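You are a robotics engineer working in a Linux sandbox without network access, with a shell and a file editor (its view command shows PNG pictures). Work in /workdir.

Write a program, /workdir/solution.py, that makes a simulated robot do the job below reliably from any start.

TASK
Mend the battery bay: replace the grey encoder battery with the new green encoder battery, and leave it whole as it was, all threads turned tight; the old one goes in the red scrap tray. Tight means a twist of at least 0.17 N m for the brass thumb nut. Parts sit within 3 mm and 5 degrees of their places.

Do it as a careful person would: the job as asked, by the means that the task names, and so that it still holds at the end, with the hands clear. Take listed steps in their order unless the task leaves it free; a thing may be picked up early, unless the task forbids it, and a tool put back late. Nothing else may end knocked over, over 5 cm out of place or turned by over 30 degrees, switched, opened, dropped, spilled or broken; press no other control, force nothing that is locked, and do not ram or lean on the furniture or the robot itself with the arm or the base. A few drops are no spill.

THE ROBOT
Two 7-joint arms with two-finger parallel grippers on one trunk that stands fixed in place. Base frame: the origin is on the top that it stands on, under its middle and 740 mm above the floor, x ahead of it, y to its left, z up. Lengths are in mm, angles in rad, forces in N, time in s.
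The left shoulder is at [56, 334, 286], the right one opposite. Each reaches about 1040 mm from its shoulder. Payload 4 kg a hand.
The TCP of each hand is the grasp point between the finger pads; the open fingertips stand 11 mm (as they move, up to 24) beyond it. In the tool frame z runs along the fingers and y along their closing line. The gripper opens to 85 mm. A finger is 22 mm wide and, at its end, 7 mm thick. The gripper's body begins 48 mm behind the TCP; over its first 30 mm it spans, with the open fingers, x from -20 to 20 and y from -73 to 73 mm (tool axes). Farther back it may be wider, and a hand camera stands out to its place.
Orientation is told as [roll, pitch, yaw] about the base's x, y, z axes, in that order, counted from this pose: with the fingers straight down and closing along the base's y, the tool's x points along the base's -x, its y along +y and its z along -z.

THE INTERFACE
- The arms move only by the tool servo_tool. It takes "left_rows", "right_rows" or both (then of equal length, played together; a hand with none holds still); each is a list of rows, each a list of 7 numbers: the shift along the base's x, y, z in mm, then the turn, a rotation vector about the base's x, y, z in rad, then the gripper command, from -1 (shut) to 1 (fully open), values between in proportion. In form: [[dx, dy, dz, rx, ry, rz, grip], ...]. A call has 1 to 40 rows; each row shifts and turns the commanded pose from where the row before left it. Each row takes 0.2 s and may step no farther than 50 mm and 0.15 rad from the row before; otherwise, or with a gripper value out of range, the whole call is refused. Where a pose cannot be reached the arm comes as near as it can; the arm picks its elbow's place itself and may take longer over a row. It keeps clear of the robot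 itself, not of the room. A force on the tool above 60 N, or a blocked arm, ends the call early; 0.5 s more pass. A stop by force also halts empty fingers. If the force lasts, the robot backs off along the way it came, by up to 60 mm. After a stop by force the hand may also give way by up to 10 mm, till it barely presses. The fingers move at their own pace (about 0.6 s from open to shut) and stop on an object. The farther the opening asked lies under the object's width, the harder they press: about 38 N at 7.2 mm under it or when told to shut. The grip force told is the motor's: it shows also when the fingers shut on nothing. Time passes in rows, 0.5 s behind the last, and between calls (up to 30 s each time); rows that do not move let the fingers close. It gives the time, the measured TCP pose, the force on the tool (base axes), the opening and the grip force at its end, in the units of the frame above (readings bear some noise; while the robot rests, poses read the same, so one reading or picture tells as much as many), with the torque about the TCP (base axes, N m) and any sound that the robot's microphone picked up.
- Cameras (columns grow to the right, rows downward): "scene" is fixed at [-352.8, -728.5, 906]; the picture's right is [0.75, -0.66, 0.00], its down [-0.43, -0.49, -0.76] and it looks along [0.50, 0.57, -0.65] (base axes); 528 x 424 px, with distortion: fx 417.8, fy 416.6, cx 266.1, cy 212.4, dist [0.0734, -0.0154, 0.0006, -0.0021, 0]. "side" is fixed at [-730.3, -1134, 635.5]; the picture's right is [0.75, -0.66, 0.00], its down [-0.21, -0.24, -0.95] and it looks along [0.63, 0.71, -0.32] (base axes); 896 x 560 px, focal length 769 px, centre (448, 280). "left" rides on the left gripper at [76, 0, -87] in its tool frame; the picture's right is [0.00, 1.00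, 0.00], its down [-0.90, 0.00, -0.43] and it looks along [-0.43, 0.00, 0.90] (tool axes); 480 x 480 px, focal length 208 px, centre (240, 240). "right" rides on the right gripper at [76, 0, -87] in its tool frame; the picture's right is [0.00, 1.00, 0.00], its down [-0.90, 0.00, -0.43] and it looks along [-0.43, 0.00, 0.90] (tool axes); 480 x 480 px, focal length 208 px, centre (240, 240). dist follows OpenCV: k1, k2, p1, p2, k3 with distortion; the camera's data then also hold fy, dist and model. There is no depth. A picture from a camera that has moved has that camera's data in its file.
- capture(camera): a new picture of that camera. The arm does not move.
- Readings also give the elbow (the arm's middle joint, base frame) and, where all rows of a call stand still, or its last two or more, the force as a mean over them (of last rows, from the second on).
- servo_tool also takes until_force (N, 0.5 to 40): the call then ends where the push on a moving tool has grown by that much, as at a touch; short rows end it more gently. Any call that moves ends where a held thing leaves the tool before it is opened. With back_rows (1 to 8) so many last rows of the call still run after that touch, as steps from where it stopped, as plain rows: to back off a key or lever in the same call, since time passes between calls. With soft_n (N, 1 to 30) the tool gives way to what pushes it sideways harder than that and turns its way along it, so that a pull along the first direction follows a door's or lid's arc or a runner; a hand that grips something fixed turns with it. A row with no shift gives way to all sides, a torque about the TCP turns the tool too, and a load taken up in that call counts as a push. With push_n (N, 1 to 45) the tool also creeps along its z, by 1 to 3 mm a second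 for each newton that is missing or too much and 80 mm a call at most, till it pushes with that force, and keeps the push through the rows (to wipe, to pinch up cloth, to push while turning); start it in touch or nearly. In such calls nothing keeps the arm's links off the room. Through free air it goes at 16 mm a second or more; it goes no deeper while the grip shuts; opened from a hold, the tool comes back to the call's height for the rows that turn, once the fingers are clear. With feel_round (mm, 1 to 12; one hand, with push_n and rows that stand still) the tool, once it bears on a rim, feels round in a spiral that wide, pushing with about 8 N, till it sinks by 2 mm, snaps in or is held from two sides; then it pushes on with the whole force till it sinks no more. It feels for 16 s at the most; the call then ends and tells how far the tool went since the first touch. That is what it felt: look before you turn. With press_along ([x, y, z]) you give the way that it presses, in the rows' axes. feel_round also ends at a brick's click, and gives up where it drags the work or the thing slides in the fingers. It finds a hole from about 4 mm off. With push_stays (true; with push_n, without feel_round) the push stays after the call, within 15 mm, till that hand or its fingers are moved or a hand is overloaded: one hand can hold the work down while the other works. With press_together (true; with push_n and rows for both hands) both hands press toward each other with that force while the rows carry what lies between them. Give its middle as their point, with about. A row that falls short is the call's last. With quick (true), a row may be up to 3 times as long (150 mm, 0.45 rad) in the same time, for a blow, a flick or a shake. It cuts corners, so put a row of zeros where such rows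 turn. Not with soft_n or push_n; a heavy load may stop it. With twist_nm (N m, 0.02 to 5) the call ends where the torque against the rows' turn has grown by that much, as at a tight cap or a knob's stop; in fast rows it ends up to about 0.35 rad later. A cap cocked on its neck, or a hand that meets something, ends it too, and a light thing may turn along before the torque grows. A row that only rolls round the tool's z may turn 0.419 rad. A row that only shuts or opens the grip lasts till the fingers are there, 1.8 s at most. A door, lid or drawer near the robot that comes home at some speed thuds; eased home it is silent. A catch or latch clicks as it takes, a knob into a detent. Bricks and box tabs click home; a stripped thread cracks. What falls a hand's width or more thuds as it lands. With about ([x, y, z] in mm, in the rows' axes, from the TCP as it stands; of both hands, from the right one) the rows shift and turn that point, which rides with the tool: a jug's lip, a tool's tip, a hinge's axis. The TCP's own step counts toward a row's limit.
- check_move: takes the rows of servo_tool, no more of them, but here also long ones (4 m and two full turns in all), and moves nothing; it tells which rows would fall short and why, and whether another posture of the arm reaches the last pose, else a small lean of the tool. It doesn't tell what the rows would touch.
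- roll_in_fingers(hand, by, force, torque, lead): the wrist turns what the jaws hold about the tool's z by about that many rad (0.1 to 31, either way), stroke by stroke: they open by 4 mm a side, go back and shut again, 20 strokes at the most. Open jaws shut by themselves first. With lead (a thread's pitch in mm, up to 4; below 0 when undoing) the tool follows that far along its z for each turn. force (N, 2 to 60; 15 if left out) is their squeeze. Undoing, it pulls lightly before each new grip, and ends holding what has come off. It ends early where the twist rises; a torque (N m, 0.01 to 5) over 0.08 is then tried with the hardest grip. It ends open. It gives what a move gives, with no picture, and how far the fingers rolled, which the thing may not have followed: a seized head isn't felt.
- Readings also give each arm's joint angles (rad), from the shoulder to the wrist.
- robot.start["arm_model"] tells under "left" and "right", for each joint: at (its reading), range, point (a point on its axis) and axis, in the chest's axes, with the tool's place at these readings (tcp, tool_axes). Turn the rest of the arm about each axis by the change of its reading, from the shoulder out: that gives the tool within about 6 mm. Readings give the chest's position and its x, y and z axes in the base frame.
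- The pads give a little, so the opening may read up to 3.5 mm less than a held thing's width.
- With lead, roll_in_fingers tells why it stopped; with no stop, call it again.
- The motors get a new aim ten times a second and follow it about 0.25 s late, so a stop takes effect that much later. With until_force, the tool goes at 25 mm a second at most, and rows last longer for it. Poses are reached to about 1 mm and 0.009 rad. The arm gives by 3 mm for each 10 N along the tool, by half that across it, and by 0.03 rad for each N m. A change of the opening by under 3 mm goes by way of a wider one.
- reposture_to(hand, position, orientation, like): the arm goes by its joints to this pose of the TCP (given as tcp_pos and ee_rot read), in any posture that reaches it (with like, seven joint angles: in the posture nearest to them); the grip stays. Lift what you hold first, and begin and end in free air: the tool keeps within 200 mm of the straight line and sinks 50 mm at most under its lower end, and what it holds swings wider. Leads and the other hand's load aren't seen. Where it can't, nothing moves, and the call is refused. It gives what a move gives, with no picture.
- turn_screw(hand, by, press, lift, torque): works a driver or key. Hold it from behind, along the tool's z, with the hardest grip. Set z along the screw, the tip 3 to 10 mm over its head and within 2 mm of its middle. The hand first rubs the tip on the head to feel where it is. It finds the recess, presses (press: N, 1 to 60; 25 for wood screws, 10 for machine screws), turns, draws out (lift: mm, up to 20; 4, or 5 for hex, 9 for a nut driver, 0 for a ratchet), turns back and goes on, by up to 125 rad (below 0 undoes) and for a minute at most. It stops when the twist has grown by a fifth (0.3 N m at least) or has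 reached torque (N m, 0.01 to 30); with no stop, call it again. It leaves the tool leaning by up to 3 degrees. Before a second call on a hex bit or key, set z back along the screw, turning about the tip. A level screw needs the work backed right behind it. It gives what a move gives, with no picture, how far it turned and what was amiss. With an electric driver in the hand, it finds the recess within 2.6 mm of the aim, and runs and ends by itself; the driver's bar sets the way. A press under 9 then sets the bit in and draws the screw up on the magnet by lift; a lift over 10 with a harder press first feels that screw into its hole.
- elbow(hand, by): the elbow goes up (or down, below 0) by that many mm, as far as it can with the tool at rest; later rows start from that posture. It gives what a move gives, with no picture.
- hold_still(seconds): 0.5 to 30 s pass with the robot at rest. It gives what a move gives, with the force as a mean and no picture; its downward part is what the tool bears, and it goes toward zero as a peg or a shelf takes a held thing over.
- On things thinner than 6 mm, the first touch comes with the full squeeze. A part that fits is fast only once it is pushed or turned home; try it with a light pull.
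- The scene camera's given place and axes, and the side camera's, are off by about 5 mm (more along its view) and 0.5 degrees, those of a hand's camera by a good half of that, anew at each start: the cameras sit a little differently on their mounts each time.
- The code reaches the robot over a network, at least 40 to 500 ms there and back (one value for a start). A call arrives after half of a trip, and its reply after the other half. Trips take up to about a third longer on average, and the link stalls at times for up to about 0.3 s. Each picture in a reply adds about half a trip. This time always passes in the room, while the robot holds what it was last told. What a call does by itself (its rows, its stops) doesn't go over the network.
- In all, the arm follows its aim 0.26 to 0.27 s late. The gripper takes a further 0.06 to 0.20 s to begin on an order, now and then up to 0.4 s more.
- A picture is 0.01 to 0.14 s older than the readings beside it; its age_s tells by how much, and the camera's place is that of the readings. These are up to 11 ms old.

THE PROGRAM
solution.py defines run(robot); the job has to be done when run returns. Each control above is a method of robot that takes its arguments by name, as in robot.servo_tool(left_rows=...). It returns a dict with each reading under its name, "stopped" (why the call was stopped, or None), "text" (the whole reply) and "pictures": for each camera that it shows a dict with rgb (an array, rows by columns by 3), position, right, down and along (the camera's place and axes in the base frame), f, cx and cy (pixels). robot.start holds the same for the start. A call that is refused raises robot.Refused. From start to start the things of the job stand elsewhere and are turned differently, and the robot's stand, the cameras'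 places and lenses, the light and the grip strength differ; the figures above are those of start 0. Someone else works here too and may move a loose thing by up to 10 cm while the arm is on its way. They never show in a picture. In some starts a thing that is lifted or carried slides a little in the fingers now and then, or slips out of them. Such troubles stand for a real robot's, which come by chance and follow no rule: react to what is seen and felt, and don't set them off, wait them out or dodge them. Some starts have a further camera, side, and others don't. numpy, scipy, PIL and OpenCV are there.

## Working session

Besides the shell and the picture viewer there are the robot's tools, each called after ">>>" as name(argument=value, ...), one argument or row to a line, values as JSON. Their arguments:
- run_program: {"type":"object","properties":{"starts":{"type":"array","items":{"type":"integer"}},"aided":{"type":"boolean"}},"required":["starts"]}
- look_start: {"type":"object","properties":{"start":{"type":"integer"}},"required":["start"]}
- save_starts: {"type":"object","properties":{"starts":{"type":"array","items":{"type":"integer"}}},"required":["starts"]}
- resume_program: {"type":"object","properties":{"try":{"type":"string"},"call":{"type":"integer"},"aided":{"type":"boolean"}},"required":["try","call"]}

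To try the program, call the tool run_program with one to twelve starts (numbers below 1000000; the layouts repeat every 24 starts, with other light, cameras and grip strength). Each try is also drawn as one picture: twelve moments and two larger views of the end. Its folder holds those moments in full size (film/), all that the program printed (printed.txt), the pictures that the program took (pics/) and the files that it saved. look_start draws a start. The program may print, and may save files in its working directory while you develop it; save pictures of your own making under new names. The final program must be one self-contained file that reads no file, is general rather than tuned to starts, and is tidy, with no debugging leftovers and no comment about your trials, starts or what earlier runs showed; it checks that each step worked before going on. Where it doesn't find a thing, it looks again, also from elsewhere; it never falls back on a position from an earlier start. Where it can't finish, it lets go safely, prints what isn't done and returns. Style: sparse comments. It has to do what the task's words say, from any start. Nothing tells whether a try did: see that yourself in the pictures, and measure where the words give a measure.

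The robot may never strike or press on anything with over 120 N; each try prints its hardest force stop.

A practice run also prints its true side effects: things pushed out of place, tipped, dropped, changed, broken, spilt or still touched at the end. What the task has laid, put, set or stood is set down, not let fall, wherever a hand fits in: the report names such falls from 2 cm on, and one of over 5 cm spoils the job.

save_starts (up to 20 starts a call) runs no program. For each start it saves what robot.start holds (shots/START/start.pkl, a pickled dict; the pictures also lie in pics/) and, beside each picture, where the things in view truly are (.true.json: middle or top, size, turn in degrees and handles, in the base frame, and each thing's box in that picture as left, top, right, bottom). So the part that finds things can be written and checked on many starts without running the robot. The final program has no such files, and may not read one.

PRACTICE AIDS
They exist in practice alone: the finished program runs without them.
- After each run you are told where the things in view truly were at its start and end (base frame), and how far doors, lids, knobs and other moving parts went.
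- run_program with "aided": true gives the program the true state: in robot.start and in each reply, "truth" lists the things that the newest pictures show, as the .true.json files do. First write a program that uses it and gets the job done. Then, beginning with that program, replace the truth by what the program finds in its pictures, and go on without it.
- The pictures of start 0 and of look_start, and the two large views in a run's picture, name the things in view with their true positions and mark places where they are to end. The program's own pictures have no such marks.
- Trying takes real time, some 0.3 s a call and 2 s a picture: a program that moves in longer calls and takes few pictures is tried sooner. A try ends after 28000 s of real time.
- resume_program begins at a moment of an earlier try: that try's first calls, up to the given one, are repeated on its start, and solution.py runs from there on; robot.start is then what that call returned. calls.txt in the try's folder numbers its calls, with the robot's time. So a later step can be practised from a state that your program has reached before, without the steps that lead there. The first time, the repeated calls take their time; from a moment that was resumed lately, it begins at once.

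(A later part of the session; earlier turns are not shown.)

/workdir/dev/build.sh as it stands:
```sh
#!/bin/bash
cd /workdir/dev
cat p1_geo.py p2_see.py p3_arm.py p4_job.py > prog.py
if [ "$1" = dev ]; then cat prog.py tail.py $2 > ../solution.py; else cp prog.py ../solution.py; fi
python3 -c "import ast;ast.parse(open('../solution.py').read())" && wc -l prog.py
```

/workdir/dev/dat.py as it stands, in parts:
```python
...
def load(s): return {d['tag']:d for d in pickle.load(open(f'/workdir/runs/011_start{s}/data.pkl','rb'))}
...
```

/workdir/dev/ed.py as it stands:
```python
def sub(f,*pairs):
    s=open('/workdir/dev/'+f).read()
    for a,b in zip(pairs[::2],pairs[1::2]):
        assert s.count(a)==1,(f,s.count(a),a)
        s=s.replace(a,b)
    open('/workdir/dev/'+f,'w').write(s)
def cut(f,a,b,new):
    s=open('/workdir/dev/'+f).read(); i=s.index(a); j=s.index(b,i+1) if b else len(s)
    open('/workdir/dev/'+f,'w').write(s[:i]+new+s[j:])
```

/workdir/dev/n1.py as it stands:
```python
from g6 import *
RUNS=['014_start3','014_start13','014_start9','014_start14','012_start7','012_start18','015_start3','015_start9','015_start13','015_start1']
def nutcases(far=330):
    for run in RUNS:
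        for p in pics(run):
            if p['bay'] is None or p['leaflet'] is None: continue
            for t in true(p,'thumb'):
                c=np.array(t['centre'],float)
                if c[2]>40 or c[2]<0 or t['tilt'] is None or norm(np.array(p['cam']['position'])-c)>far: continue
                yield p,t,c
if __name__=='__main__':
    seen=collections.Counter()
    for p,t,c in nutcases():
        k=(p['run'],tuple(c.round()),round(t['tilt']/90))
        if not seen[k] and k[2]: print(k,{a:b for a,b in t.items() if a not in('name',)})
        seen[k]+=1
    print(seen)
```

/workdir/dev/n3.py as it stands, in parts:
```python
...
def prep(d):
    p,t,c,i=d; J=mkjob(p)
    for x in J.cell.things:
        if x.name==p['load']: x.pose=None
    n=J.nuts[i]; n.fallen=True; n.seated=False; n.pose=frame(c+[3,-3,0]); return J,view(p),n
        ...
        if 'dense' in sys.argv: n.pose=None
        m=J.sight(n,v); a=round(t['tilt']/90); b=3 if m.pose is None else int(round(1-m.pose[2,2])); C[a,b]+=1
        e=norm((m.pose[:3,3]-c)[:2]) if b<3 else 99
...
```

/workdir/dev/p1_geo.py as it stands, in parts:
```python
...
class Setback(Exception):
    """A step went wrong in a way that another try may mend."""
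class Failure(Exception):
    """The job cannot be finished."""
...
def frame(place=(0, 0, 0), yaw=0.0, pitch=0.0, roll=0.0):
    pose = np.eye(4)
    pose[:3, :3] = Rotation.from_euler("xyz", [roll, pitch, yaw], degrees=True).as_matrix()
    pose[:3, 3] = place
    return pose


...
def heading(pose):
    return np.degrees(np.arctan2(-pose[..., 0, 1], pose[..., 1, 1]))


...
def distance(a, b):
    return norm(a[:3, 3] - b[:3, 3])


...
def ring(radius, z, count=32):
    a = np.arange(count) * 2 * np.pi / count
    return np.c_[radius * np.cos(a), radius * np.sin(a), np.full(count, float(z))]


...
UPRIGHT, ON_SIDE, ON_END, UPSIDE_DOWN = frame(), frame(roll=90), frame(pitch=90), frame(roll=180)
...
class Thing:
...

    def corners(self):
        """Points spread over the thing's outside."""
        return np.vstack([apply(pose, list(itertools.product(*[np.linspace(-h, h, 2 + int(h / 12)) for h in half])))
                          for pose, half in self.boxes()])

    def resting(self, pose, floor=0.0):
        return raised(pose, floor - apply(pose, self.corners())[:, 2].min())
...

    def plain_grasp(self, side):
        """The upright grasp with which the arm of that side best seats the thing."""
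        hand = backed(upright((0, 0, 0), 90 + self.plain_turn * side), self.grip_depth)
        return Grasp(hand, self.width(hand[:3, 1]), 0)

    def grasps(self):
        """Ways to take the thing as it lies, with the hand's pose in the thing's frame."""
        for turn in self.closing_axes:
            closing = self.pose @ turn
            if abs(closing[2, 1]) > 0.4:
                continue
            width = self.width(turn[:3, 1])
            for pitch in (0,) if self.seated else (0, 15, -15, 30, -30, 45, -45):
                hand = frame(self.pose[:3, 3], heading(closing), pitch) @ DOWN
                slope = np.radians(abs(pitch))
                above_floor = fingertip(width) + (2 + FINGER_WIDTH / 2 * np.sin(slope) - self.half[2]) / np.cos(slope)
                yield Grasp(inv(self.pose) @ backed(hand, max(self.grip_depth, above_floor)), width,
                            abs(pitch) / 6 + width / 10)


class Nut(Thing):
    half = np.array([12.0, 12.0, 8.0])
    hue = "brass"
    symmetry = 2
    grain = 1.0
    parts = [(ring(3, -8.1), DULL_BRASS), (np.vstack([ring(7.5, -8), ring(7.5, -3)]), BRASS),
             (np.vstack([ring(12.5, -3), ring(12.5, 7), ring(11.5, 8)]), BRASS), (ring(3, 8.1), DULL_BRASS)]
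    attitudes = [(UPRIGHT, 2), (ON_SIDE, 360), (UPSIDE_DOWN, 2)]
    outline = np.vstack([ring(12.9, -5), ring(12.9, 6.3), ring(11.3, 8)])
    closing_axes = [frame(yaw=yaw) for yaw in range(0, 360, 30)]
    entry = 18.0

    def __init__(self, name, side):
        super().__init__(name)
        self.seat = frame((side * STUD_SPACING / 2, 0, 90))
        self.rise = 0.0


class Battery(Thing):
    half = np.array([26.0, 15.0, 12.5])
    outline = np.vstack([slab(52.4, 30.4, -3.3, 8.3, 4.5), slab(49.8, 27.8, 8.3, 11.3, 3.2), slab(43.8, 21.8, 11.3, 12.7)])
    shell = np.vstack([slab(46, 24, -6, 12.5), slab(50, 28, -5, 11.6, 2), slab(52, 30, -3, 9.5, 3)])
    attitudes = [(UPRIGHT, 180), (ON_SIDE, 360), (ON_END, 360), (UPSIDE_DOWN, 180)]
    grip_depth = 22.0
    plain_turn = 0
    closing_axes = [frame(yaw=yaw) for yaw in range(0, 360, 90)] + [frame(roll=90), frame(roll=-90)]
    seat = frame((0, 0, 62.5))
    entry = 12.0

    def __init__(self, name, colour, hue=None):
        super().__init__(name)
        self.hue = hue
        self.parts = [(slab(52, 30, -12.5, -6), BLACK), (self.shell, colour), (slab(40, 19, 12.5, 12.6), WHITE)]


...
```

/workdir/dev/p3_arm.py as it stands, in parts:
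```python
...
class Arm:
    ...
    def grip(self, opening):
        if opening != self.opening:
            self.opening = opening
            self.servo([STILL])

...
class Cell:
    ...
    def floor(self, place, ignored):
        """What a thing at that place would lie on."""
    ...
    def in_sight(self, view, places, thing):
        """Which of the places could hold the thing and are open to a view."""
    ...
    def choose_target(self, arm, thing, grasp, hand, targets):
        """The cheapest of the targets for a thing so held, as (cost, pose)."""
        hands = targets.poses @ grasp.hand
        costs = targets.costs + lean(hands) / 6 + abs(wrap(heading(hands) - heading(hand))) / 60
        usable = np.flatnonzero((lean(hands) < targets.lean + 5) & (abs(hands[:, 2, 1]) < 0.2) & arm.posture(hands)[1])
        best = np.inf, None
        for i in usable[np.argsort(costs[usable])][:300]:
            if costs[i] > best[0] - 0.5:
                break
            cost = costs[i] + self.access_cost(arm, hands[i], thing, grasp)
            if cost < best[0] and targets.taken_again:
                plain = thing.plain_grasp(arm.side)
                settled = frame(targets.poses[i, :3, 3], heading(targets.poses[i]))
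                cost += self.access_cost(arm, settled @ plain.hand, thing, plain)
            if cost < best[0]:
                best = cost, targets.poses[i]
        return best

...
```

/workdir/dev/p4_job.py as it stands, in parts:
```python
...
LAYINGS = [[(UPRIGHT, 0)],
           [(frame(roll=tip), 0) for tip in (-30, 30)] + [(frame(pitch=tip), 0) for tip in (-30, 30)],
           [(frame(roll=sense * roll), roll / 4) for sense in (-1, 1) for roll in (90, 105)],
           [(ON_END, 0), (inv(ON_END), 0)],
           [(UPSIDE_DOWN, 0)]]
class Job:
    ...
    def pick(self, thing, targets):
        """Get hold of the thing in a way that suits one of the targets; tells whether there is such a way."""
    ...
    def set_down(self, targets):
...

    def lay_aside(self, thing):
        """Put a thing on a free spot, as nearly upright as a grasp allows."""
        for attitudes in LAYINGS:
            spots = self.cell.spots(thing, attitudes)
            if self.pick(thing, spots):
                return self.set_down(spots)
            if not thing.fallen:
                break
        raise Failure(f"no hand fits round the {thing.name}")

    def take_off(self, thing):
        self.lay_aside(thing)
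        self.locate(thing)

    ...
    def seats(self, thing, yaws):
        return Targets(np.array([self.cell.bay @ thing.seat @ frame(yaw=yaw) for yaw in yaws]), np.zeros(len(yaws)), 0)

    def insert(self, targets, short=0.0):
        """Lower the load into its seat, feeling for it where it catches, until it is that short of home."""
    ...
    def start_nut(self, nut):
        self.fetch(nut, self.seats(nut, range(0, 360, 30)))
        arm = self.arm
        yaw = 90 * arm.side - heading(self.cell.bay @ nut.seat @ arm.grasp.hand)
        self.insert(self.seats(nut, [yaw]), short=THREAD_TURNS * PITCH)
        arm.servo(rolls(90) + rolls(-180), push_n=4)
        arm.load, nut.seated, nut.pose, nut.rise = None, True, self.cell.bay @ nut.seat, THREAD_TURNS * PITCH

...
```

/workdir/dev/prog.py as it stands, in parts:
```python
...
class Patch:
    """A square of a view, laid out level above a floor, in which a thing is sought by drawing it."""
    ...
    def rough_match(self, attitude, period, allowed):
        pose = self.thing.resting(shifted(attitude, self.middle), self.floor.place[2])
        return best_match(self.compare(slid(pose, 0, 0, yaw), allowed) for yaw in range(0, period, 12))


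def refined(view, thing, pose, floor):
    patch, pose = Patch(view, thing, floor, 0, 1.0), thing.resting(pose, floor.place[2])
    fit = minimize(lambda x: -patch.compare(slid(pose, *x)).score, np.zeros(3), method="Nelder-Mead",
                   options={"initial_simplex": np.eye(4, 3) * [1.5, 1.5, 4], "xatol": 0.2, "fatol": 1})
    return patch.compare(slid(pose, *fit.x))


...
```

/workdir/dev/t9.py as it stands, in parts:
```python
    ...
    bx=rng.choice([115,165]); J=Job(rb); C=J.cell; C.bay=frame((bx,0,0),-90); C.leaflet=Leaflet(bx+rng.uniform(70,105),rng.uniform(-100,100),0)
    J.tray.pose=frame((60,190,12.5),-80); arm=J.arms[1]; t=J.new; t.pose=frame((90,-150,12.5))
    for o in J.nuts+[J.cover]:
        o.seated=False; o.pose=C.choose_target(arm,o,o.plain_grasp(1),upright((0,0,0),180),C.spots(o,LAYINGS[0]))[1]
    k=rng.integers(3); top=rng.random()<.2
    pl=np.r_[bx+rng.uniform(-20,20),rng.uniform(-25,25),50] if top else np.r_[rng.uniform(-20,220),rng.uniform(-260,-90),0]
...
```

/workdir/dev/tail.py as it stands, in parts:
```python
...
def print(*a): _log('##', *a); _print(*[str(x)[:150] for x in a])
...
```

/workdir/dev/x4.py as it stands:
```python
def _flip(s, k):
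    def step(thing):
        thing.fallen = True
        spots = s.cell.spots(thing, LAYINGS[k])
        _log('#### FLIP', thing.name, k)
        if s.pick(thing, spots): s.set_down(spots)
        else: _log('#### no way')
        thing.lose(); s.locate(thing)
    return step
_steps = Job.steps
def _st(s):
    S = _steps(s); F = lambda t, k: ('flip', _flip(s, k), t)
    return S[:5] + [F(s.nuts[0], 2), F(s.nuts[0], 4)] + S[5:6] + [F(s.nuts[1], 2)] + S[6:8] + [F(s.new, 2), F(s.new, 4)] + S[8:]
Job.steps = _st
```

```bash
cd /workdir/dev; cat > fl.sh <<'EOF'
#!/bin/bash
# compact handling log: grips, releases, sights
grep -E "####|^##|REFUSED|take/grip.* w (2[0-9]|30|5[0-3])\.|release/grip|set_down/touch|sight (right|left|gre)" /workdir/runs/$1/log.txt | sed -E 's/ q [^ ]+//; s/ T [^ ]+//; s/ [a-z_\/]*\/(take\/grip|release\/grip|set_down\/touch)/ \1/; s/STOP.*/STOP/; s/ +/ /g' | uniq | cut -c1-${2:-120}
EOF
chmod +x fl.sh; ./fl.sh 017_start4 | sed -n '8,75p'; grep "####" ../runs/017_start18/log.txt
```

```text
 sight green battery 0.84 [ 87.7 -132.1 12.5] 97.5 up [0. 0. 1.] 0.0s
 sight green battery 0.93 [ 88.1 -131.3 12.5] 97.7 up [0. 0. 1.] 0.0s
 sight green battery 0.88 [ 88. -131.5 12.5] 97.8 up [0. 0. 1.] 0.0s
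 sight green battery 0.96 [ 88.6 -132.4 12.5] 97.9 up [0. 0. 1.] 0.0s
104 t246 L set_down/touch p 129.5,-208.1,25.9 r 0.0,0.0,-179.8 e107 F 0.4,-0.6,-1.2 w 24.8 STOP
105 t248 L release/grip p 129.5,-208.1,25.9 r 0.0,0.0,-179.8 e107 F 0.6,0.3,-0.2 w 36.9 
 sight right thumb nut 0.82 [ 128.3 -206.6 8. ] 0.0 up [0. 0. 1.] 0.0s
#### FLIP right thumb nut 2
#### no way
 sight right thumb nut 0.86 [ 128.1 -206.8 8. ] 0.0 up [0. 0. 1.] 2.9s
#### FLIP right thumb nut 4
#### no way
 sight right thumb nut 0.81 [ 128.2 -206.6 8. ] 0.0 up [0. 0. 1.] 2.9s
 sight green battery 0.66 [ 88. -132.3 12.5] 97.6 up [0. 0. 1.] 0.0s
182 t427 L set_down/touch p 146.3,-143.2,26.3 r 0.0,0.1,149.8 e123 F -0.8,-0.5,0.5 w 24.7 STOP
183 t429 L release/grip p 146.5,-143.3,26.2 r -0.1,-0.4,149.9 e123 F 0.9,-0.6,0.1 w 36.9 
 sight left thumb nut 0.95 [ 145.2 -142.3 8. ] -30.0 up [0. 0. 1.] 0.0s
#### FLIP left thumb nut 2
#### no way
 sight left thumb nut 0.96 [ 145.2 -142.2 8. ] 0.0 up [0. 0. 1.] 3.4s
187 t437 L take/grip p 147.1,-144.0,152.3 r 0.1,0.2,150.2 e113 F 0.6,0.2,0.1 w 27.0 
 sight green battery 0.8 [ 88.3 -132.1 12.5] 97.8 up [0. 0. 1.] 0.1s
200 t463 L set_down/touch p 35.2,-160.2,32.7 r 0.1,0.4,120.2 e57 F 0.1,0.6,1.8 w 13.8 STOP
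201 t465 L release/grip p 35.2,-160.2,32.7 r 0.2,-0.1,120.2 e59 F 0.1,0.7,-0.2 w 27.1 
219 t514 R take/grip p 114.9,-0.1,84.6 r 0.1,-0.1,0.5 e116 F -0.7,3.0,1.1 w 51.6 
 sight green battery 0.0 0.0s
226 t528 R set_down/touch p 36.4,199.7,38.7 r 0.1,0.0,44.8 e62 F 0.5,-0.3,0.2 w 51.6 STOP
227 t529 R release/grip p 36.4,199.6,38.7 r 0.1,0.0,44.8 e62 F -0.1,0.0,0.2 w 64.7 
 sight grey battery 1.17 [ 36.4 198.9 16.5] -45.2 up [0. 0. 1.] 1.2s
#### FLIP green battery 2
243 step/pick/take/travel/glide/swing REFUSED it found no way there; nothing moved {'hand': 'left', 'position': [-50.022
245 step/pick/take/travel/glide/swing REFUSED it found no way there; nothing moved {'hand': 'left', 'position': [-49.996
247 step/pick/take/travel/glide/swing REFUSED it found no way there; nothing moved {'hand': 'left', 'position': [-49.970
249 step/pick/take/travel/glide/swing REFUSED it found no way there; nothing moved {'hand': 'left', 'position': [-49.944
 sight green battery 0.93 [ 90.1 -132.4 12.5] 94.6 up [0. 0. 1.] 1.3s
 sight green battery 0.86 [ 88.7 -132.4 12.5] 96.5 up [0. 0. 1.] 1.4s
258 t603 L take/grip p 73.3,-134.3,28.4 r 0.0,-44.9,6.5 e69 F -0.4,-0.1,0.4 w 51.9 
261 step/set_down/carry/travel/glide/swing REFUSED it found no way there; nothing moved {'hand': 'left', 'position': [-5
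263 step/set_down/carry/travel/glide/swing REFUSED it found no way there; nothing moved {'hand': 'left', 'position': [-5
265 step/set_down/carry/travel/glide/swing REFUSED it found no way there; nothing moved {'hand': 'left', 'position': [-5
267 step/set_down/carry/travel/glide/swing REFUSED it found no way there; nothing moved {'hand': 'left', 'position': [-5
274 step/set_down/carry/travel/glide/swing REFUSED it found no way there; nothing moved {'hand': 'left', 'position': [0.
276 step/set_down/carry/travel/glide/swing REFUSED it found no way there; nothing moved {'hand': 'left', 'position': [21
278 step/set_down/carry/travel/glide/swing REFUSED it found no way there; nothing moved {'hand': 'left', 'position': [41
281 t640 L set_down/touch p 167.0,-193.5,30.6 r -0.4,45.1,180.0 e83 F 0.7,0.0,1.1 w 51.9 STOP
282 t641 L release/grip p 165.2,-193.6,29.3 r -0.4,45.1,179.9 e83 F 0.1,0.1,-0.1 w 66.0 
 sight green battery 1.02 [ 182. -193.2 15. ] -90.0 up [0. 1. 0.] 1.3s
 sight green battery 0.99 [ 182.2 -193.3 15. ] -89.4 up [0. 1. 0.] 7.2s
#### FLIP green battery 4
#### no way
 sight green battery 0.99 [ 182.1 -193.3 15. ] -89.8 up [0. 1. 0.] 7.4s
288 fit_battery/fetch/lay_aside/pick/take/travel/glide/swing REFUSED it found no way there; nothing moved {'hand': 'left
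290 fit_battery/fetch/lay_aside/pick/take/travel/glide/swing REFUSED it found no way there; nothing moved {'hand': 'left
299 fit_battery/fetch/lay_aside/pick/take/travel/glide/swing REFUSED it found no way there; nothing moved {'hand': 'left
301 fit_battery/fetch/lay_aside/pick/take/travel/glide/swing REFUSED it found no way there; nothing moved {'hand': 'left
 sight green battery 0.98 [ 182.3 -193.4 15. ] -90.1 up [0. 1. 0.] 1.2s
 sight green battery 1.03 [ 182.6 -193.4 15. ] -90.0 up [0. 1. 0.] 1.0s
310 t690 L take/grip p 167.8,-192.8,31.7 r -0.2,44.8,180.0 e79 F -0.1,-0.7,1.5 w 52.1 
313 fit_battery/fetch/lay_aside/set_down/carry/travel/glide/swing REFUSED it found no way there; nothing moved {'hand': 
315 fit_battery/fetch/lay_aside/set_down/carry/travel/glide/swing REFUSED it found no way there; nothing moved {'hand': 
317 fit_battery/fetch/lay_aside/set_down/carry/travel/glide/swing REFUSED it found no way there; nothing moved {'hand': 
324 fit_battery/fetch/lay_aside/set_down/carry/travel/glide/swing REFUSED it found no way there; nothing moved {'hand': 
326 fit_battery/fetch/lay_aside/set_down/carry/travel/glide/swing REFUSED it found no way there; nothing moved {'hand': 
328 fit_battery/fetch/lay_aside/set_down/carry/travel/glide/swing REFUSED it found no way there; nothing moved {'hand': 
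330 fit_battery/fetch/lay_aside/set_down/carry/travel/glide/swing REFUSED it found no way there; nothing moved {'hand': 
333 t727 L set_down/touch p 86.8,-142.6,28.3 r -0.1,-45.0,-0.1 e86 F 0.5,0.1,0.3 w 52.1 STOP
334 t728 L release/grip p 85.9,-141.9,28.0 r -0.1,-45.0,-0.1 e82 F 0.1,0.6,0.3 w 66.2 
 sight green battery 0.96 [ 104. -142.5 12.5] 89.2 up [0. 0. 1.] 0.9s
#### FLIP right thumb nut 2
#### no way
#### FLIP right thumb nut 4
#### no way
#### FLIP left thumb nut 2
#### no way
#### FLIP green battery 2
#### no way
#### FLIP green battery 4
#### no way
```

```bash
cd /workdir/dev; grep -ohE " e-?[0-9]+ " ../runs/01[67]_start*/log.txt | tr -d ' e' | sort -n | tail -1
python3 - <<'EOF'
from ed import *
sub('p1_geo.py','''    def plain_grasp(self, side):''','''    def spin(self, grasp):
        """A turn that changes nothing about the thing but lines it up with a grasp."""
        return UPRIGHT

    def plain_grasp(self, side):''','''        self.rise = 0.0
''','''        self.rise = 0.0

    def spin(self, grasp):
        return frame(yaw=90 - heading(grasp.hand))
''')
sub('p3_arm.py','''        hands = targets.poses @ grasp.hand
''','''        poses = targets.poses @ thing.spin(grasp)
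        hands = poses @ grasp.hand
''','frame(targets.poses[i, :3, 3], heading(targets.poses[i]))','frame(poses[i, :3, 3], heading(poses[i]))','best = cost, targets.poses[i]','best = cost, poses[i]')
sub('p4_job.py','''        yaw = 90 * arm.side - heading(self.cell.bay @ nut.seat @ arm.grasp.hand)
        self.insert(self.seats(nut, [yaw]), short''','''        self.insert(self.seats(nut, [90 * arm.side - 90 - heading(self.cell.bay)]), short''')
EOF
./build.sh dev x4.py
sed -e 's/t=J.new; t.pose=frame((90,-150,12.5))/t=J.nuts[0]; J.new.pose=frame((rng.uniform(30,170),rng.uniform(-240,-110),12.5),rng.uniform(0,180))/' -e 's/k=rng.integers(3)/k=2*rng.integers(2)/' t9.py > t10.py; export OMP_NUM_THREADS=1; timeout 500 python3 t10.py 1 16 > /tmp/a.txt & timeout 500 python3 t10.py 2 16 > /tmp/b.txt; wait; cat /tmp/a.txt /tmp/b.txt | sed -E 's/\([-0-9]+,[-0-9]+ h[-0-9]+ (l[0-9]+)\)/_\1/g' | cut -c1-200
```

```text
224
1441 prog.py
115 U [  78. -167.    0.] l_l30>2_l45 l_l15>1_l45 SEAT 4s
165 U [161. -15.  50.] l_l30>2_l45 l_l15>1_l45 SEAT 4s
115 U [  46. -233.    0.] l_l30>2_l45 l_l15>1_l45 SEAT 3s
115 U [116.  -2.  50.] l_l30>2_l45 l_l0>2_l0 l_l0>2_l0 l_l0>2_l0 l_l0>2_l0 9s
115 U [ 161. -235.    0.] l_l30>2_l45 l_l30>1_l30 SEAT 5s
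115 U [ 187. -111.    0.] l_l45>2_l45 l_l15>1_l45 SEAT 2s
165 S [ 201. -119.    0.] l_l15>1_l45 SEAT 3s
115 U [  19. -196.    0.] l_l45>2_l45 l_l15>1_l45 SEAT 8s
115 U [120.  -6.  50.] l_l30>2_l45 l_l15>1_l45 SEAT 3s
165 U [ 27. -91.   0.] l_l30>2_l45 l_l15>1_l45 SEAT 5s
115 S [  81. -147.    0.] STUCK 1s
115 U [103. -11.  50.] l_l45>2_l45 l_l15>1_l45 SEAT 5s
165 S [ 200. -143.    0.] l_l15>1_l45 SEAT 5s
165 S [ 165. -171.    0.] STUCK 1s
115 U [111. -13.  50.] l_l0>4_l0 l_l45>2_l45 l_l15>1_l45 SEAT 6s
165 S [ 206. -226.    0.] l_l15>1_l45 SEAT 2s
165 S [147. -11.  50.] l_l15>1_l45 SEAT 3s
115 S [ 147. -242.    0.] STUCK 1s
165 S [ 122. -113.    0.] STUCK 1s
115 U [  32. -243.    0.] l_l45>2_l45 l_l15>1_l45 SEAT 5s
165 S [163.  -1.  50.] l_l15>1_l45 SEAT 4s
165 U [  34. -143.    0.] l_l30>2_l45 l_l15>1_l45 SEAT 4s
115 S [128. -19.  50.] l_l15>1_l45 SEAT 2s
165 U [ -18. -235.    0.] l_l30>2_l45 l_l15>1_l45 SEAT 4s
165 S [153.   3.  50.] l_l15>1_l45 SEAT 3s
165 S [ -7. -94.   0.] l_l0>2_l0 l_l15>1_l45 SEAT 5s
165 S [ 111. -125.    0.] l_l15>1_l45 SEAT 3s
165 U [  26. -167.    0.] l_l30>2_l45 l_l15>1_l45 SEAT 3s
165 S [ 176. -240.    0.] l_l0>2_l0 l_l15>1_l45 SEAT 3s
115 U [ 121. -153.    0.] l_l0>4_l0 l_l30>2_l45 l_l15>1_l45 SEAT 11s
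115 U [157. -95.   0.] l_l0>4_l0 l_l30>2_l45 l_l15>1_l45 SEAT 8s
115 S [ 143. -176.    0.] l_l0>2_l0 l_l45>1_l15 SEAT 4s
```

```bash
cd /workdir/dev; python3 - <<'EOF'
from ed import *
sub('p1_geo.py','''    def spin(self, grasp):
        return frame(yaw=90 - heading(grasp.hand))
''','''    def corners(self):
        return np.vstack([ring(7.5, -8, 8), ring(12.5, -3, 8), ring(12.5, 8, 8)])

    def spin(self, grasp):
        return frame(yaw=90 - heading(grasp.hand)) if abs(grasp.hand[2, 1]) < 0.5 else UPRIGHT
''','[(UPRIGHT, 2), (ON_SIDE, 360), (UPSIDE_DOWN, 2)]','[(UPRIGHT, 2), (frame(roll=48), 360), (ON_SIDE, 360), (UPSIDE_DOWN, 2)]',
'closing_axes = [frame(yaw=yaw) for yaw in range(0, 360, 30)]','closing_axes = [frame(yaw=yaw) for yaw in range(0, 360, 30)] + [ON_SIDE, inv(ON_SIDE)]',
'+ [frame(roll=90), frame(roll=-90)]','+ [ON_SIDE, inv(ON_SIDE)]',
'if abs(closing[2, 1]) > 0.4:','if abs(closing[2, 1]) > 0.3:')
cut('p4_job.py','    def lay_aside(','    def take_off(','''    def relay(self, thing):
        """Put a thing on a free spot, as nearly upright as a grasp allows; tells whether one does."""
        for attitudes in LAYINGS if thing.fallen else LAYINGS[:1]:
            spots = self.cell.spots(thing, attitudes)
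            if self.pick(thing, spots):
                self.set_down(spots)
                return True
        return False

    def lay_aside(self, thing):
        if self.relay(thing):
            return
        for other in [] if self.arm.load else (*self.nuts, self.cover, self.new):
            loose = other is not thing and not other.seated and other.pose is not None
            if loose and distance(other.pose, thing.pose) < 110 and self.relay(other):
                raise Setback(f"the {other.name} was in the way of the {thing.name}")
        raise Failure(f"no hand fits round the {thing.name}")

''')
EOF
./build.sh dev x4.py; export OMP_NUM_THREADS=1; sed -i 's/b=3 if m.pose is None else int(round(1-m.pose\[2,2\]))/b=3 if m.pose is None or .3<m.pose[2,2]<.9 else int(round(1-m.pose[2,2]))/' n3.py; (timeout 500 python3 t10.py 1 16; timeout 200 python3 t10.py 2 16) > /tmp/a.txt & timeout 560 python3 n3.py | head -7; wait; cat /tmp/a.txt | sed -E 's/\([-0-9]+,[-0-9]+ h[-0-9]+ (l[0-9]+)\)/_\1/g' | cut -c1-200 | grep -v SEAT
```

```text
1452 prog.py
[[119   5   0  13]
 [  0  49   0  10]
 [  0   0  19   4]] 0.98s
0 err [0.9 1.6 2.8] agree [0.43 0.85 0.95]
1 err [1.4 2.3 4.3] agree [0.87 0.93 1.03]
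2 err [2.1 3.1 3.6] agree [1.02 1.06 1.12]
('start3', (148, -151)) [149, 149, 154, 147, 146, 149, 148, 147, 148, 148, 149]
```

```bash
cd /workdir/dev; cat > n5.py <<'EOF'
from n3 import *
D=pickle.load(open('/tmp/nut.pkl','rb'))
D=[d for k,d in enumerate(D) if d[1]['tilt']>10 or k%2]
for p,t,c in nutcases(330):
    if 30<t['tilt']<70:
        for i in (0,1):
            J,v,n=prep((p,t,c,i))
            if J.cell.in_sight(v,c[None],n)[0]: D.append((p,t,c,i)); break
R=collections.defaultdict(list)
for d in D:
    p,t,c,i=d
    if p['load']: continue
    J,v,n=prep(d); fl=J.cell.floor(c,n); P=Patch(v,n,fl,8,1.0)
    ms=[refined(v,n,P.rough_match(*a,True).pose,fl) for a in n.attitudes]
    k={0:0,1:1,2:2,4:3}[round(t['tilt']/45)]; s=np.array([m.score for m in ms])
    R[k].append(s/s[k])
for k in sorted(R): r=np.array(R[k]); print(k,len(r),'median',np.median(r,0).round(2),'90%',np.percentile(r,90,axis=0).round(2),'max',r.max(0).round(2),'wrong',(r.max(1)>1).sum())
EOF
export OMP_NUM_THREADS=1; time python3 n5.py
```

```text
0 57 median [1.   0.92 0.81 0.94] 90% [1.   1.03 0.91 0.98] max [1.   1.82 2.23 1.  ] wrong 9
1 11 median [0.89 1.   0.82 0.85] 90% [1.02 1.   1.04 0.86] max [1.11 1.   1.05 0.87] wrong 4
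2 53 median [0.74 0.92 1.   0.74] 90% [0.87 1.02 1.   0.83] max [0.93 1.08 1.   0.96] wrong 9
3 18 median [0.87 0.95 0.86 1.  ] 90% [0.98 1.01 0.96 1.  ] max [0.99 1.02 0.99 1.  ] wrong 4
real	1m50.184s
user	1m49.973s
sys	0m0.343s
```

```bash
cd /workdir/dev; python3 - <<'EOF'
from ed import *
sub('p1_geo.py','(UPRIGHT, 2), (frame(roll=48), 360), (ON_SIDE, 360)','(UPRIGHT, 2), (ON_SIDE, 360)')
sub('x4.py',' + [F(s.new, 2), F(s.new, 4)]',' + [F(s.new, 3)]')
EOF
./build.sh dev x4.py
```

```text
1452 prog.py
```

>>> run_program(
  starts=[4,18],
  aided=true,
)

```text
start 4: the program ran to its end; ended at 1464 s after 723 calls; force stops 0; side effects: none; picture: runs/018_start4/film.png
truly, at the start (base frame, mm): battery cover middle [115.0, 0.0, 87.0], turned -90.0 degrees; green encoder battery middle [88.0, -133.0, 13.0], turned 97.0 degrees; brass thumb nut middle [115.0, 56.0, 90.0], turned -90.0 degrees; brass thumb nut middle [115.0, -56.0, 90.0], turned -90.0 degrees; grey encoder battery middle [115.0, 0.0, 63.0], turned -90.0 degrees; red scrap tray top [37.0, 196.0, 4.0], turned -75.0 degrees; gripper leaflet middle [214.0, -690.0, 133.0], turned -90.0 degrees; carton leaflet middle [234.0, 910.0, 133.0], turned -90.0 degrees; red tape gun middle [-86.0, 644.0, 29.0], turned 10.0 degrees
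truly, at the end (base frame, mm): battery cover middle [115.0, -1.0, 86.0], turned -90.0 degrees; green encoder battery middle [115.0, 0.0, 63.0], turned -90.0 degrees; brass thumb nut middle [115.0, 56.0, 90.0], turned 119.0 degrees; brass thumb nut middle [115.0, -56.0, 90.0], turned 87.0 degrees; grey encoder battery middle [37.0, 200.0, 17.0], turned -46.0 degrees; red scrap tray top [37.0, 196.0, 4.0], turned -75.0 degrees; gripper leaflet middle [214.0, -690.0, 133.0], turned -90.0 degrees; carton leaflet middle [234.0, 910.0, 133.0], turned -90.0 degrees; red tape gun middle [-86.0, 644.0, 29.0], turned 10.0 degrees
Setback: the left hand met something
Setback: the left hand met something
Setback: the left hand met something
Setback: the left hand fell short of its goal
Setback: the left hand fell short of its goal
The battery bay is mended.

start 18: the program ran to its end; ended at 901 s after 450 calls; force stops 0; side effects: none; picture: runs/018_start18/film.png
truly, at the start (base frame, mm): battery cover middle [165.0, 0.0, 87.0], turned -90.0 degrees; green encoder battery middle [109.0, -195.0, 13.0], turned 143.0 degrees; brass thumb nut middle [165.0, 56.0, 90.0], turned -90.0 degrees; brass thumb nut middle [165.0, -56.0, 90.0], turned -90.0 degrees; grey encoder battery middle [165.0, 0.0, 63.0], turned -90.0 degrees; red scrap tray top [113.0, 171.0, 4.0], turned -101.0 degrees; gripper leaflet middle [264.0, -690.0, 133.0], turned -90.0 degrees; jaw sensor middle [55.0, -540.0, 14.0], turned -90.0 degrees; blue air fitting middle [60.0, -470.0, 13.0], turned -90.0 degrees; spacer bush middle [-15.0, -540.0, 8.0], turned -180.0 degrees; knurled nut middle [-10.0, -470.0, 8.0], turned -90.0 degrees; battery leaflet middle [315.0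, -90.0, 128.0], turned -93.0 degrees; sliding jaw middle [-85.0, -543.0, 19.0], turned 90.0 degrees; gripper finger middle [-85.0, -471.0, 26.0], turned 90.0 degrees; scrap tray middle [113.0, 171.0, 13.0], turned -101.0 degrees
truly, at the end (base frame, mm): battery cover middle [165.0, 0.0, 87.0], turned -90.0 degrees; green encoder battery middle [109.0, -195.0, 13.0], turned 143.0 degrees; brass thumb nut middle [72.0, -127.0, 8.0], turned -90.0 degrees; brass thumb nut middle [166.0, -139.0, 12.0], turned -91.0 degrees; grey encoder battery middle [165.0, 0.0, 63.0], turned -90.0 degrees; red scrap tray top [113.0, 171.0, 4.0], turned -101.0 degrees; gripper leaflet middle [264.0, -690.0, 133.0], turned -90.0 degrees; jaw sensor middle [55.0, -540.0, 14.0], turned -90.0 degrees
Setback: the left hand fell short of its goal
Setback: the left hand fell short of its goal
Setback: the left hand fell short of its goal
Setback: the left hand fell short of its goal
Setback: the left hand fell short of its goal
Setback: the left hand fell short of its goal
Setback: the left hand fell short of its goal
Setback: the left hand fell short of its goal
Setback: the left hand fell short of its goal
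Setback: the left hand fell short of its goal
Stopped: too many setbacks. Not done: flip; take off the cover; put the grey battery in the scrap tray; flip; fit the green battery; refit the cover;
```

```bash
cd /workdir/dev; sh1() { sed -E 's/ T [^ ]+//; s/ [a-z_\/]*\/([a-z_]+\/[a-z_]+\/[a-z_]+) / \1 /; s/ +/ /g' | cut -c1-$1; }; grep -B3 -A1 "## Setback" ../runs/018_start4/log.txt | sh1 300; echo; grep -m3 -B7 "## Setback" ../runs/018_start18/log.txt | sh1 300
```

```text
264 t550 L travel/glide/move p 91.4,-40.6,152.6 r -0.1,-8.4,-0.4 q -1.3,0.9,1.2,0.7 e258 F 1.1,0.3,-0.3 w 24.9 
265 travel/glide/swing REFUSED it found no way there; nothing moved {'hand': 'left', 'position': [90.49692929240125, -39.12554774506529, 152.1904761904762], 'orientation': [0.0006635030511822498, -0.1495247435889553, -0.0037804808531990758], 'like': [1.6127150585966632, 0.35529838626558274, 0.0, 1.9
266 t551 L travel/glide/move p 103.6,-18.6,153.0 r 0.4,-4.3,-1.4 q -1.3,0.9,1.1,0.8 e285 F -0.3,-0.3,-0.9 w 24.9 STOP row 2 (left hand): the arm was blocked (upper arm on something outside); the co the left upper arm leant on something, up to 67 N hardest press of base, trunk or arm so far: 57 N sto
## Setback: the left hand met something
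#### FLIP left thumb nut 2
267 t553 L travel/glide/move p 96.1,-22.0,157.3 r -0.3,-3.3,-2.5 q -1.4,0.9,1.1,0.8 e285 F -0.2,0.1,0.8 w 24.9 STOP row 1 (left hand): the arm was blocked (upper arm on something outside); the co the left upper arm leant on something, up to 61 N hardest press of base, trunk or arm so far: 59 N stops
## Setback: the left hand met something
#### FLIP left thumb nut 2
268 t554 L travel/glide/move p 88.9,-24.1,161.6 r -0.8,-2.5,-3.7 q -1.4,0.9,1.1,0.8 e285 F 0.0,-0.2,-0.6 w 24.9 STOP row 1 (left hand): the arm was blocked (upper arm on something outside); the co the left upper arm leant on something, up to 63 N hardest press of base, trunk or arm so far: 62 N stop
## Setback: the left hand met something
#### FLIP left thumb nut 2
--
432 t913 L travel/glide/move p -2.5,-191.7,151.9 r -0.2,-37.3,29.8 q -0.4,0.7,1.8,0.5 e-12 F 0.1,0.0,-0.9 w 22.9 left hand out of reach, approached as far as the arm can: row 1 (row 1: the arm would meet the robot's body; short by 10.0 mm and 0.14 rad) hardest press of base, trunk or arm so far: 62 
433 t914 L travel/glide/move p -2.4,-191.7,151.9 r -0.1,-37.3,29.8 q -0.4,0.7,1.8,0.5 e-12 F 0.3,0.1,-0.2 w 22.9 left hand out of reach, approached as far as the arm can: row 1 (row 1: the arm would meet the robot's body; short by 9.0 mm and 0.14 rad) hardest press of base, trunk or arm so far: 62 N
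434 t915 L travel/glide/move p -2.4,-191.7,151.8 r -0.1,-37.3,29.8 q -0.4,0.7,1.8,0.5 e-12 F -0.7,-0.1,-0.4 w 22.9 left hand out of reach, approached as far as the arm can: row 1 (row 1: the arm would meet the robot's body; short by 10.0 mm and 0.14 rad) hardest press of base, trunk or arm so far: 6
## Setback: the left hand fell short of its goal
435 t917 L travel/glide/move p -3.9,-191.8,151.8 r -0.3,-30.2,29.6 q -0.5,0.6,1.7,0.5 e17 F -0.6,-0.2,0.1 w 22.9 hardest press of base, trunk or arm so far: 62 N stops so far: 3
--
579 t1184 L travel/glide/move p -4.5,-190.4,150.9 r 0.2,-42.7,29.5 q -0.5,0.8,2.0,0.5 e-12 F 0.7,-0.5,-0.6 w 23.1 left hand out of reach, approached as far as the arm can: row 2 (row 2: the arm would meet the robot's body; short by 12.0 mm and 0.035 rad) hardest press of base, trunk or arm so far: 6
580 t1185 L travel/glide/move p -4.7,-190.4,151.1 r 0.3,-42.7,29.5 q -0.5,0.8,2.0,0.5 e-14 F 0.3,-1.1,-0.4 w 23.1 left hand out of reach, approached as far as the arm can: row 1 (row 1: the arm would meet the robot's body; short by 11.0 mm and 0.035 rad) hardest press of base, trunk or arm so far: 6
581 t1186 L travel/glide/move p -4.7,-190.4,151.0 r 0.3,-42.7,29.5 q -0.5,0.8,2.0,0.5 e-14 F -0.4,-0.4,-0.6 w 23.1 left hand out of reach, approached as far as the arm can: row 1 (row 1: the arm would meet the robot's body; short by 11.0 mm and 0.035 rad) hardest press of base, trunk or arm so far: 
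## Setback: the left hand fell short of its goal
582 t1188 L travel/glide/move p -5.0,-190.4,151.4 r 0.0,-36.0,29.4 q -0.6,0.8,1.8,0.4 e14 F -0.3,0.3,-0.6 w 23.1 hardest press of base, trunk or arm so far: 62 N stops so far: 3

250 t579 L travel/glide/move p -24.4,-127.6,152.5 r -0.2,30.3,179.9 q -0.8,1.0,1.5,-2.7 e62 F -0.2,-0.2,0.0 w 36.5 
251 travel/glide/swing REFUSED it found no way there; nothing moved {'hand': 'left', 'position': [-24.842885268063014, -127.96582545432325, 151.9], 'orientation': [-0.0007739609138013304, 0.5235989450674543, 3.138704218512437], 'like': [2.0537636222804343, 0.6872700746807585, 0.0, 1.535095800080223,
252 t580 L travel/glide/move p -48.3,-126.6,152.4 r -0.5,37.0,179.5 q -1.0,1.1,1.8,-2.8 e44 F -0.3,0.3,-0.1 w 36.5 
253 travel/glide/swing REFUSED it found no way there; nothing moved {'hand': 'left', 'position': [-48.478606585078765, -127.60728181790405, 151.95000000000002], 'orientation': [-0.0005257589784761763, 0.6544987701719336, 3.1400438421557983], 'like': [2.147223846774673, 0.7743476889100109, 0.0, 1.440
254 t582 L travel/glide/move p -61.3,-127.0,151.4 r 0.0,40.9,179.8 q -1.0,1.2,1.9,-2.8 e17 F -0.2,-0.2,-0.9 w 36.5 left hand out of reach, approached as far as the arm can: row 1 (row 1: the arm would meet the robot's body; short by 12.0 mm and 0.07 rad)
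255 t583 L travel/glide/move p -61.3,-127.0,151.2 r 0.0,40.8,179.8 q -1.0,1.2,1.9,-2.8 e22 F -0.2,-0.7,1.1 w 36.5 left hand out of reach, approached as far as the arm can: row 1 (row 1: the arm would meet the robot's body; short by 11.0 mm and 0.07 rad)
256 t584 L travel/glide/move p -61.3,-127.0,151.2 r 0.0,40.8,179.8 q -1.0,1.2,1.9,-2.8 e22 F -1.2,-0.3,-0.6 w 36.5 left hand out of reach, approached as far as the arm can: row 1 (row 1: the arm would meet the robot's body; short by 11.0 mm and 0.07 rad)
## Setback: the left hand fell short of its goal
--
272 t611 L travel/glide/move p -68.9,-127.2,152.2 r 0.0,-30.0,0.0 q -1.1,1.1,1.7,0.4 e54 F -0.5,-0.7,0.7 w 36.5 
273 travel/glide/swing REFUSED it found no way there; nothing moved {'hand': 'left', 'position': [-68.67621860139636, -127.19915878765663, 151.9666666666667], 'orientation': [2.4041593651485985e-09, -0.5229321089316323, 1.457958283626847e-08], 'like': [2.126161235037595, 0.7278627236550789, 0.0, 1.4
274 t613 L travel/glide/move p -69.7,-127.0,152.2 r 0.2,-37.6,0.1 q -1.0,1.1,1.9,0.3 e20 F 0.8,-0.4,-0.7 w 36.5 
275 travel/glide/swing REFUSED it found no way there; nothing moved {'hand': 'left', 'position': [-70.39527325174545, -127.2239484845708, 151.98333333333335], 'orientation': [1.6333429918548342e-09, -0.6541651361645404, 1.8731161772043363e-08], 'like': [2.1803066906139037, 0.797524627355487, 0.0, 1.
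276 t614 L travel/glide/move p -70.1,-126.7,152.3 r 0.2,-38.4,0.0 q -1.0,1.1,1.9,0.3 e18 F 0.3,-0.5,-0.6 w 36.5 left hand out of reach, approached as far as the arm can: row 1 (row 1: the arm would meet the robot's body; short by 2.0 mm and 0.122 rad)
277 t615 L travel/glide/move p -70.1,-126.7,152.3 r 0.2,-38.3,-0.1 q -1.0,1.1,1.9,0.3 e18 F 0.3,0.8,0.1 w 36.5 left hand out of reach, approached as far as the arm can: row 1 (row 1: the arm would meet the robot's body; short by 2.0 mm and 0.105 rad)
278 t616 L travel/glide/move p -70.1,-126.7,152.3 r 0.2,-38.3,0.0 q -1.0,1.1,1.9,0.3 e18 F -1.0,0.5,1.1 w 36.5 left hand out of reach, approached as far as the arm can: row 1 (row 1: the arm would meet the robot's body; short by 2.0 mm and 0.122 rad)
## Setback: the left hand fell short of its goal
--
292 t643 L travel/glide/move p -71.1,-126.6,151.6 r 0.2,30.1,179.6 q -1.0,1.1,1.7,-2.8 e54 F -1.1,0.0,0.0 w 36.5 
293 travel/glide/swing REFUSED it found no way there; nothing moved {'hand': 'left', 'position': [-71.34288526806303, -127.09915878765658, 151.9666666666667], 'orientation': [0.0007743495198799799, 0.5229311008337851, 3.140532288331342], 'like': [2.130856887588468, 0.7297973419976373, 0.0, 1.4461012
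294 t645 L travel/glide/move p -71.4,-127.8,152.9 r -0.1,37.3,-179.9 q -1.0,1.1,1.9,-2.8 e23 F -0.3,-0.4,0.1 w 36.5 
295 travel/glide/swing REFUSED it found no way there; nothing moved {'hand': 'left', 'position': [-71.72860658507878, -127.17394848457072, 151.98333333333335], 'orientation': [0.0003627801725665236, 0.6541645507175473, 3.141067828117357], 'like': [2.182533035423865, 0.7986099826449018, 0.0, 1.387067
296 t646 L travel/glide/move p -71.8,-127.6,152.9 r -0.1,38.1,-180.0 q -1.0,1.1,1.9,-2.8 e19 F -0.2,-0.2,-0.8 w 36.5 left hand out of reach, approached as far as the arm can: row 1 (row 1: the arm would meet the robot's body; short by 1.0 mm and 0.122 rad)
297 t647 L travel/glide/move p -71.8,-127.6,152.9 r -0.1,38.1,-180.0 q -1.0,1.1,1.9,-2.8 e19 F 0.8,-0.2,-0.7 w 36.5 left hand out of reach, approached as far as the arm can: row 1 (row 1: the arm would meet the robot's body; short by 1.0 mm and 0.105 rad)
298 t648 L travel/glide/move p -71.8,-127.6,152.9 r -0.1,38.1,-180.0 q -1.0,1.1,1.9,-2.8 e19 F -0.2,-0.3,0.0 w 36.5 left hand out of reach, approached as far as the arm can: row 1 (row 1: the arm would meet the robot's body; short by 1.0 mm and 0.122 rad)
## Setback: the left hand fell short of its goal
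```

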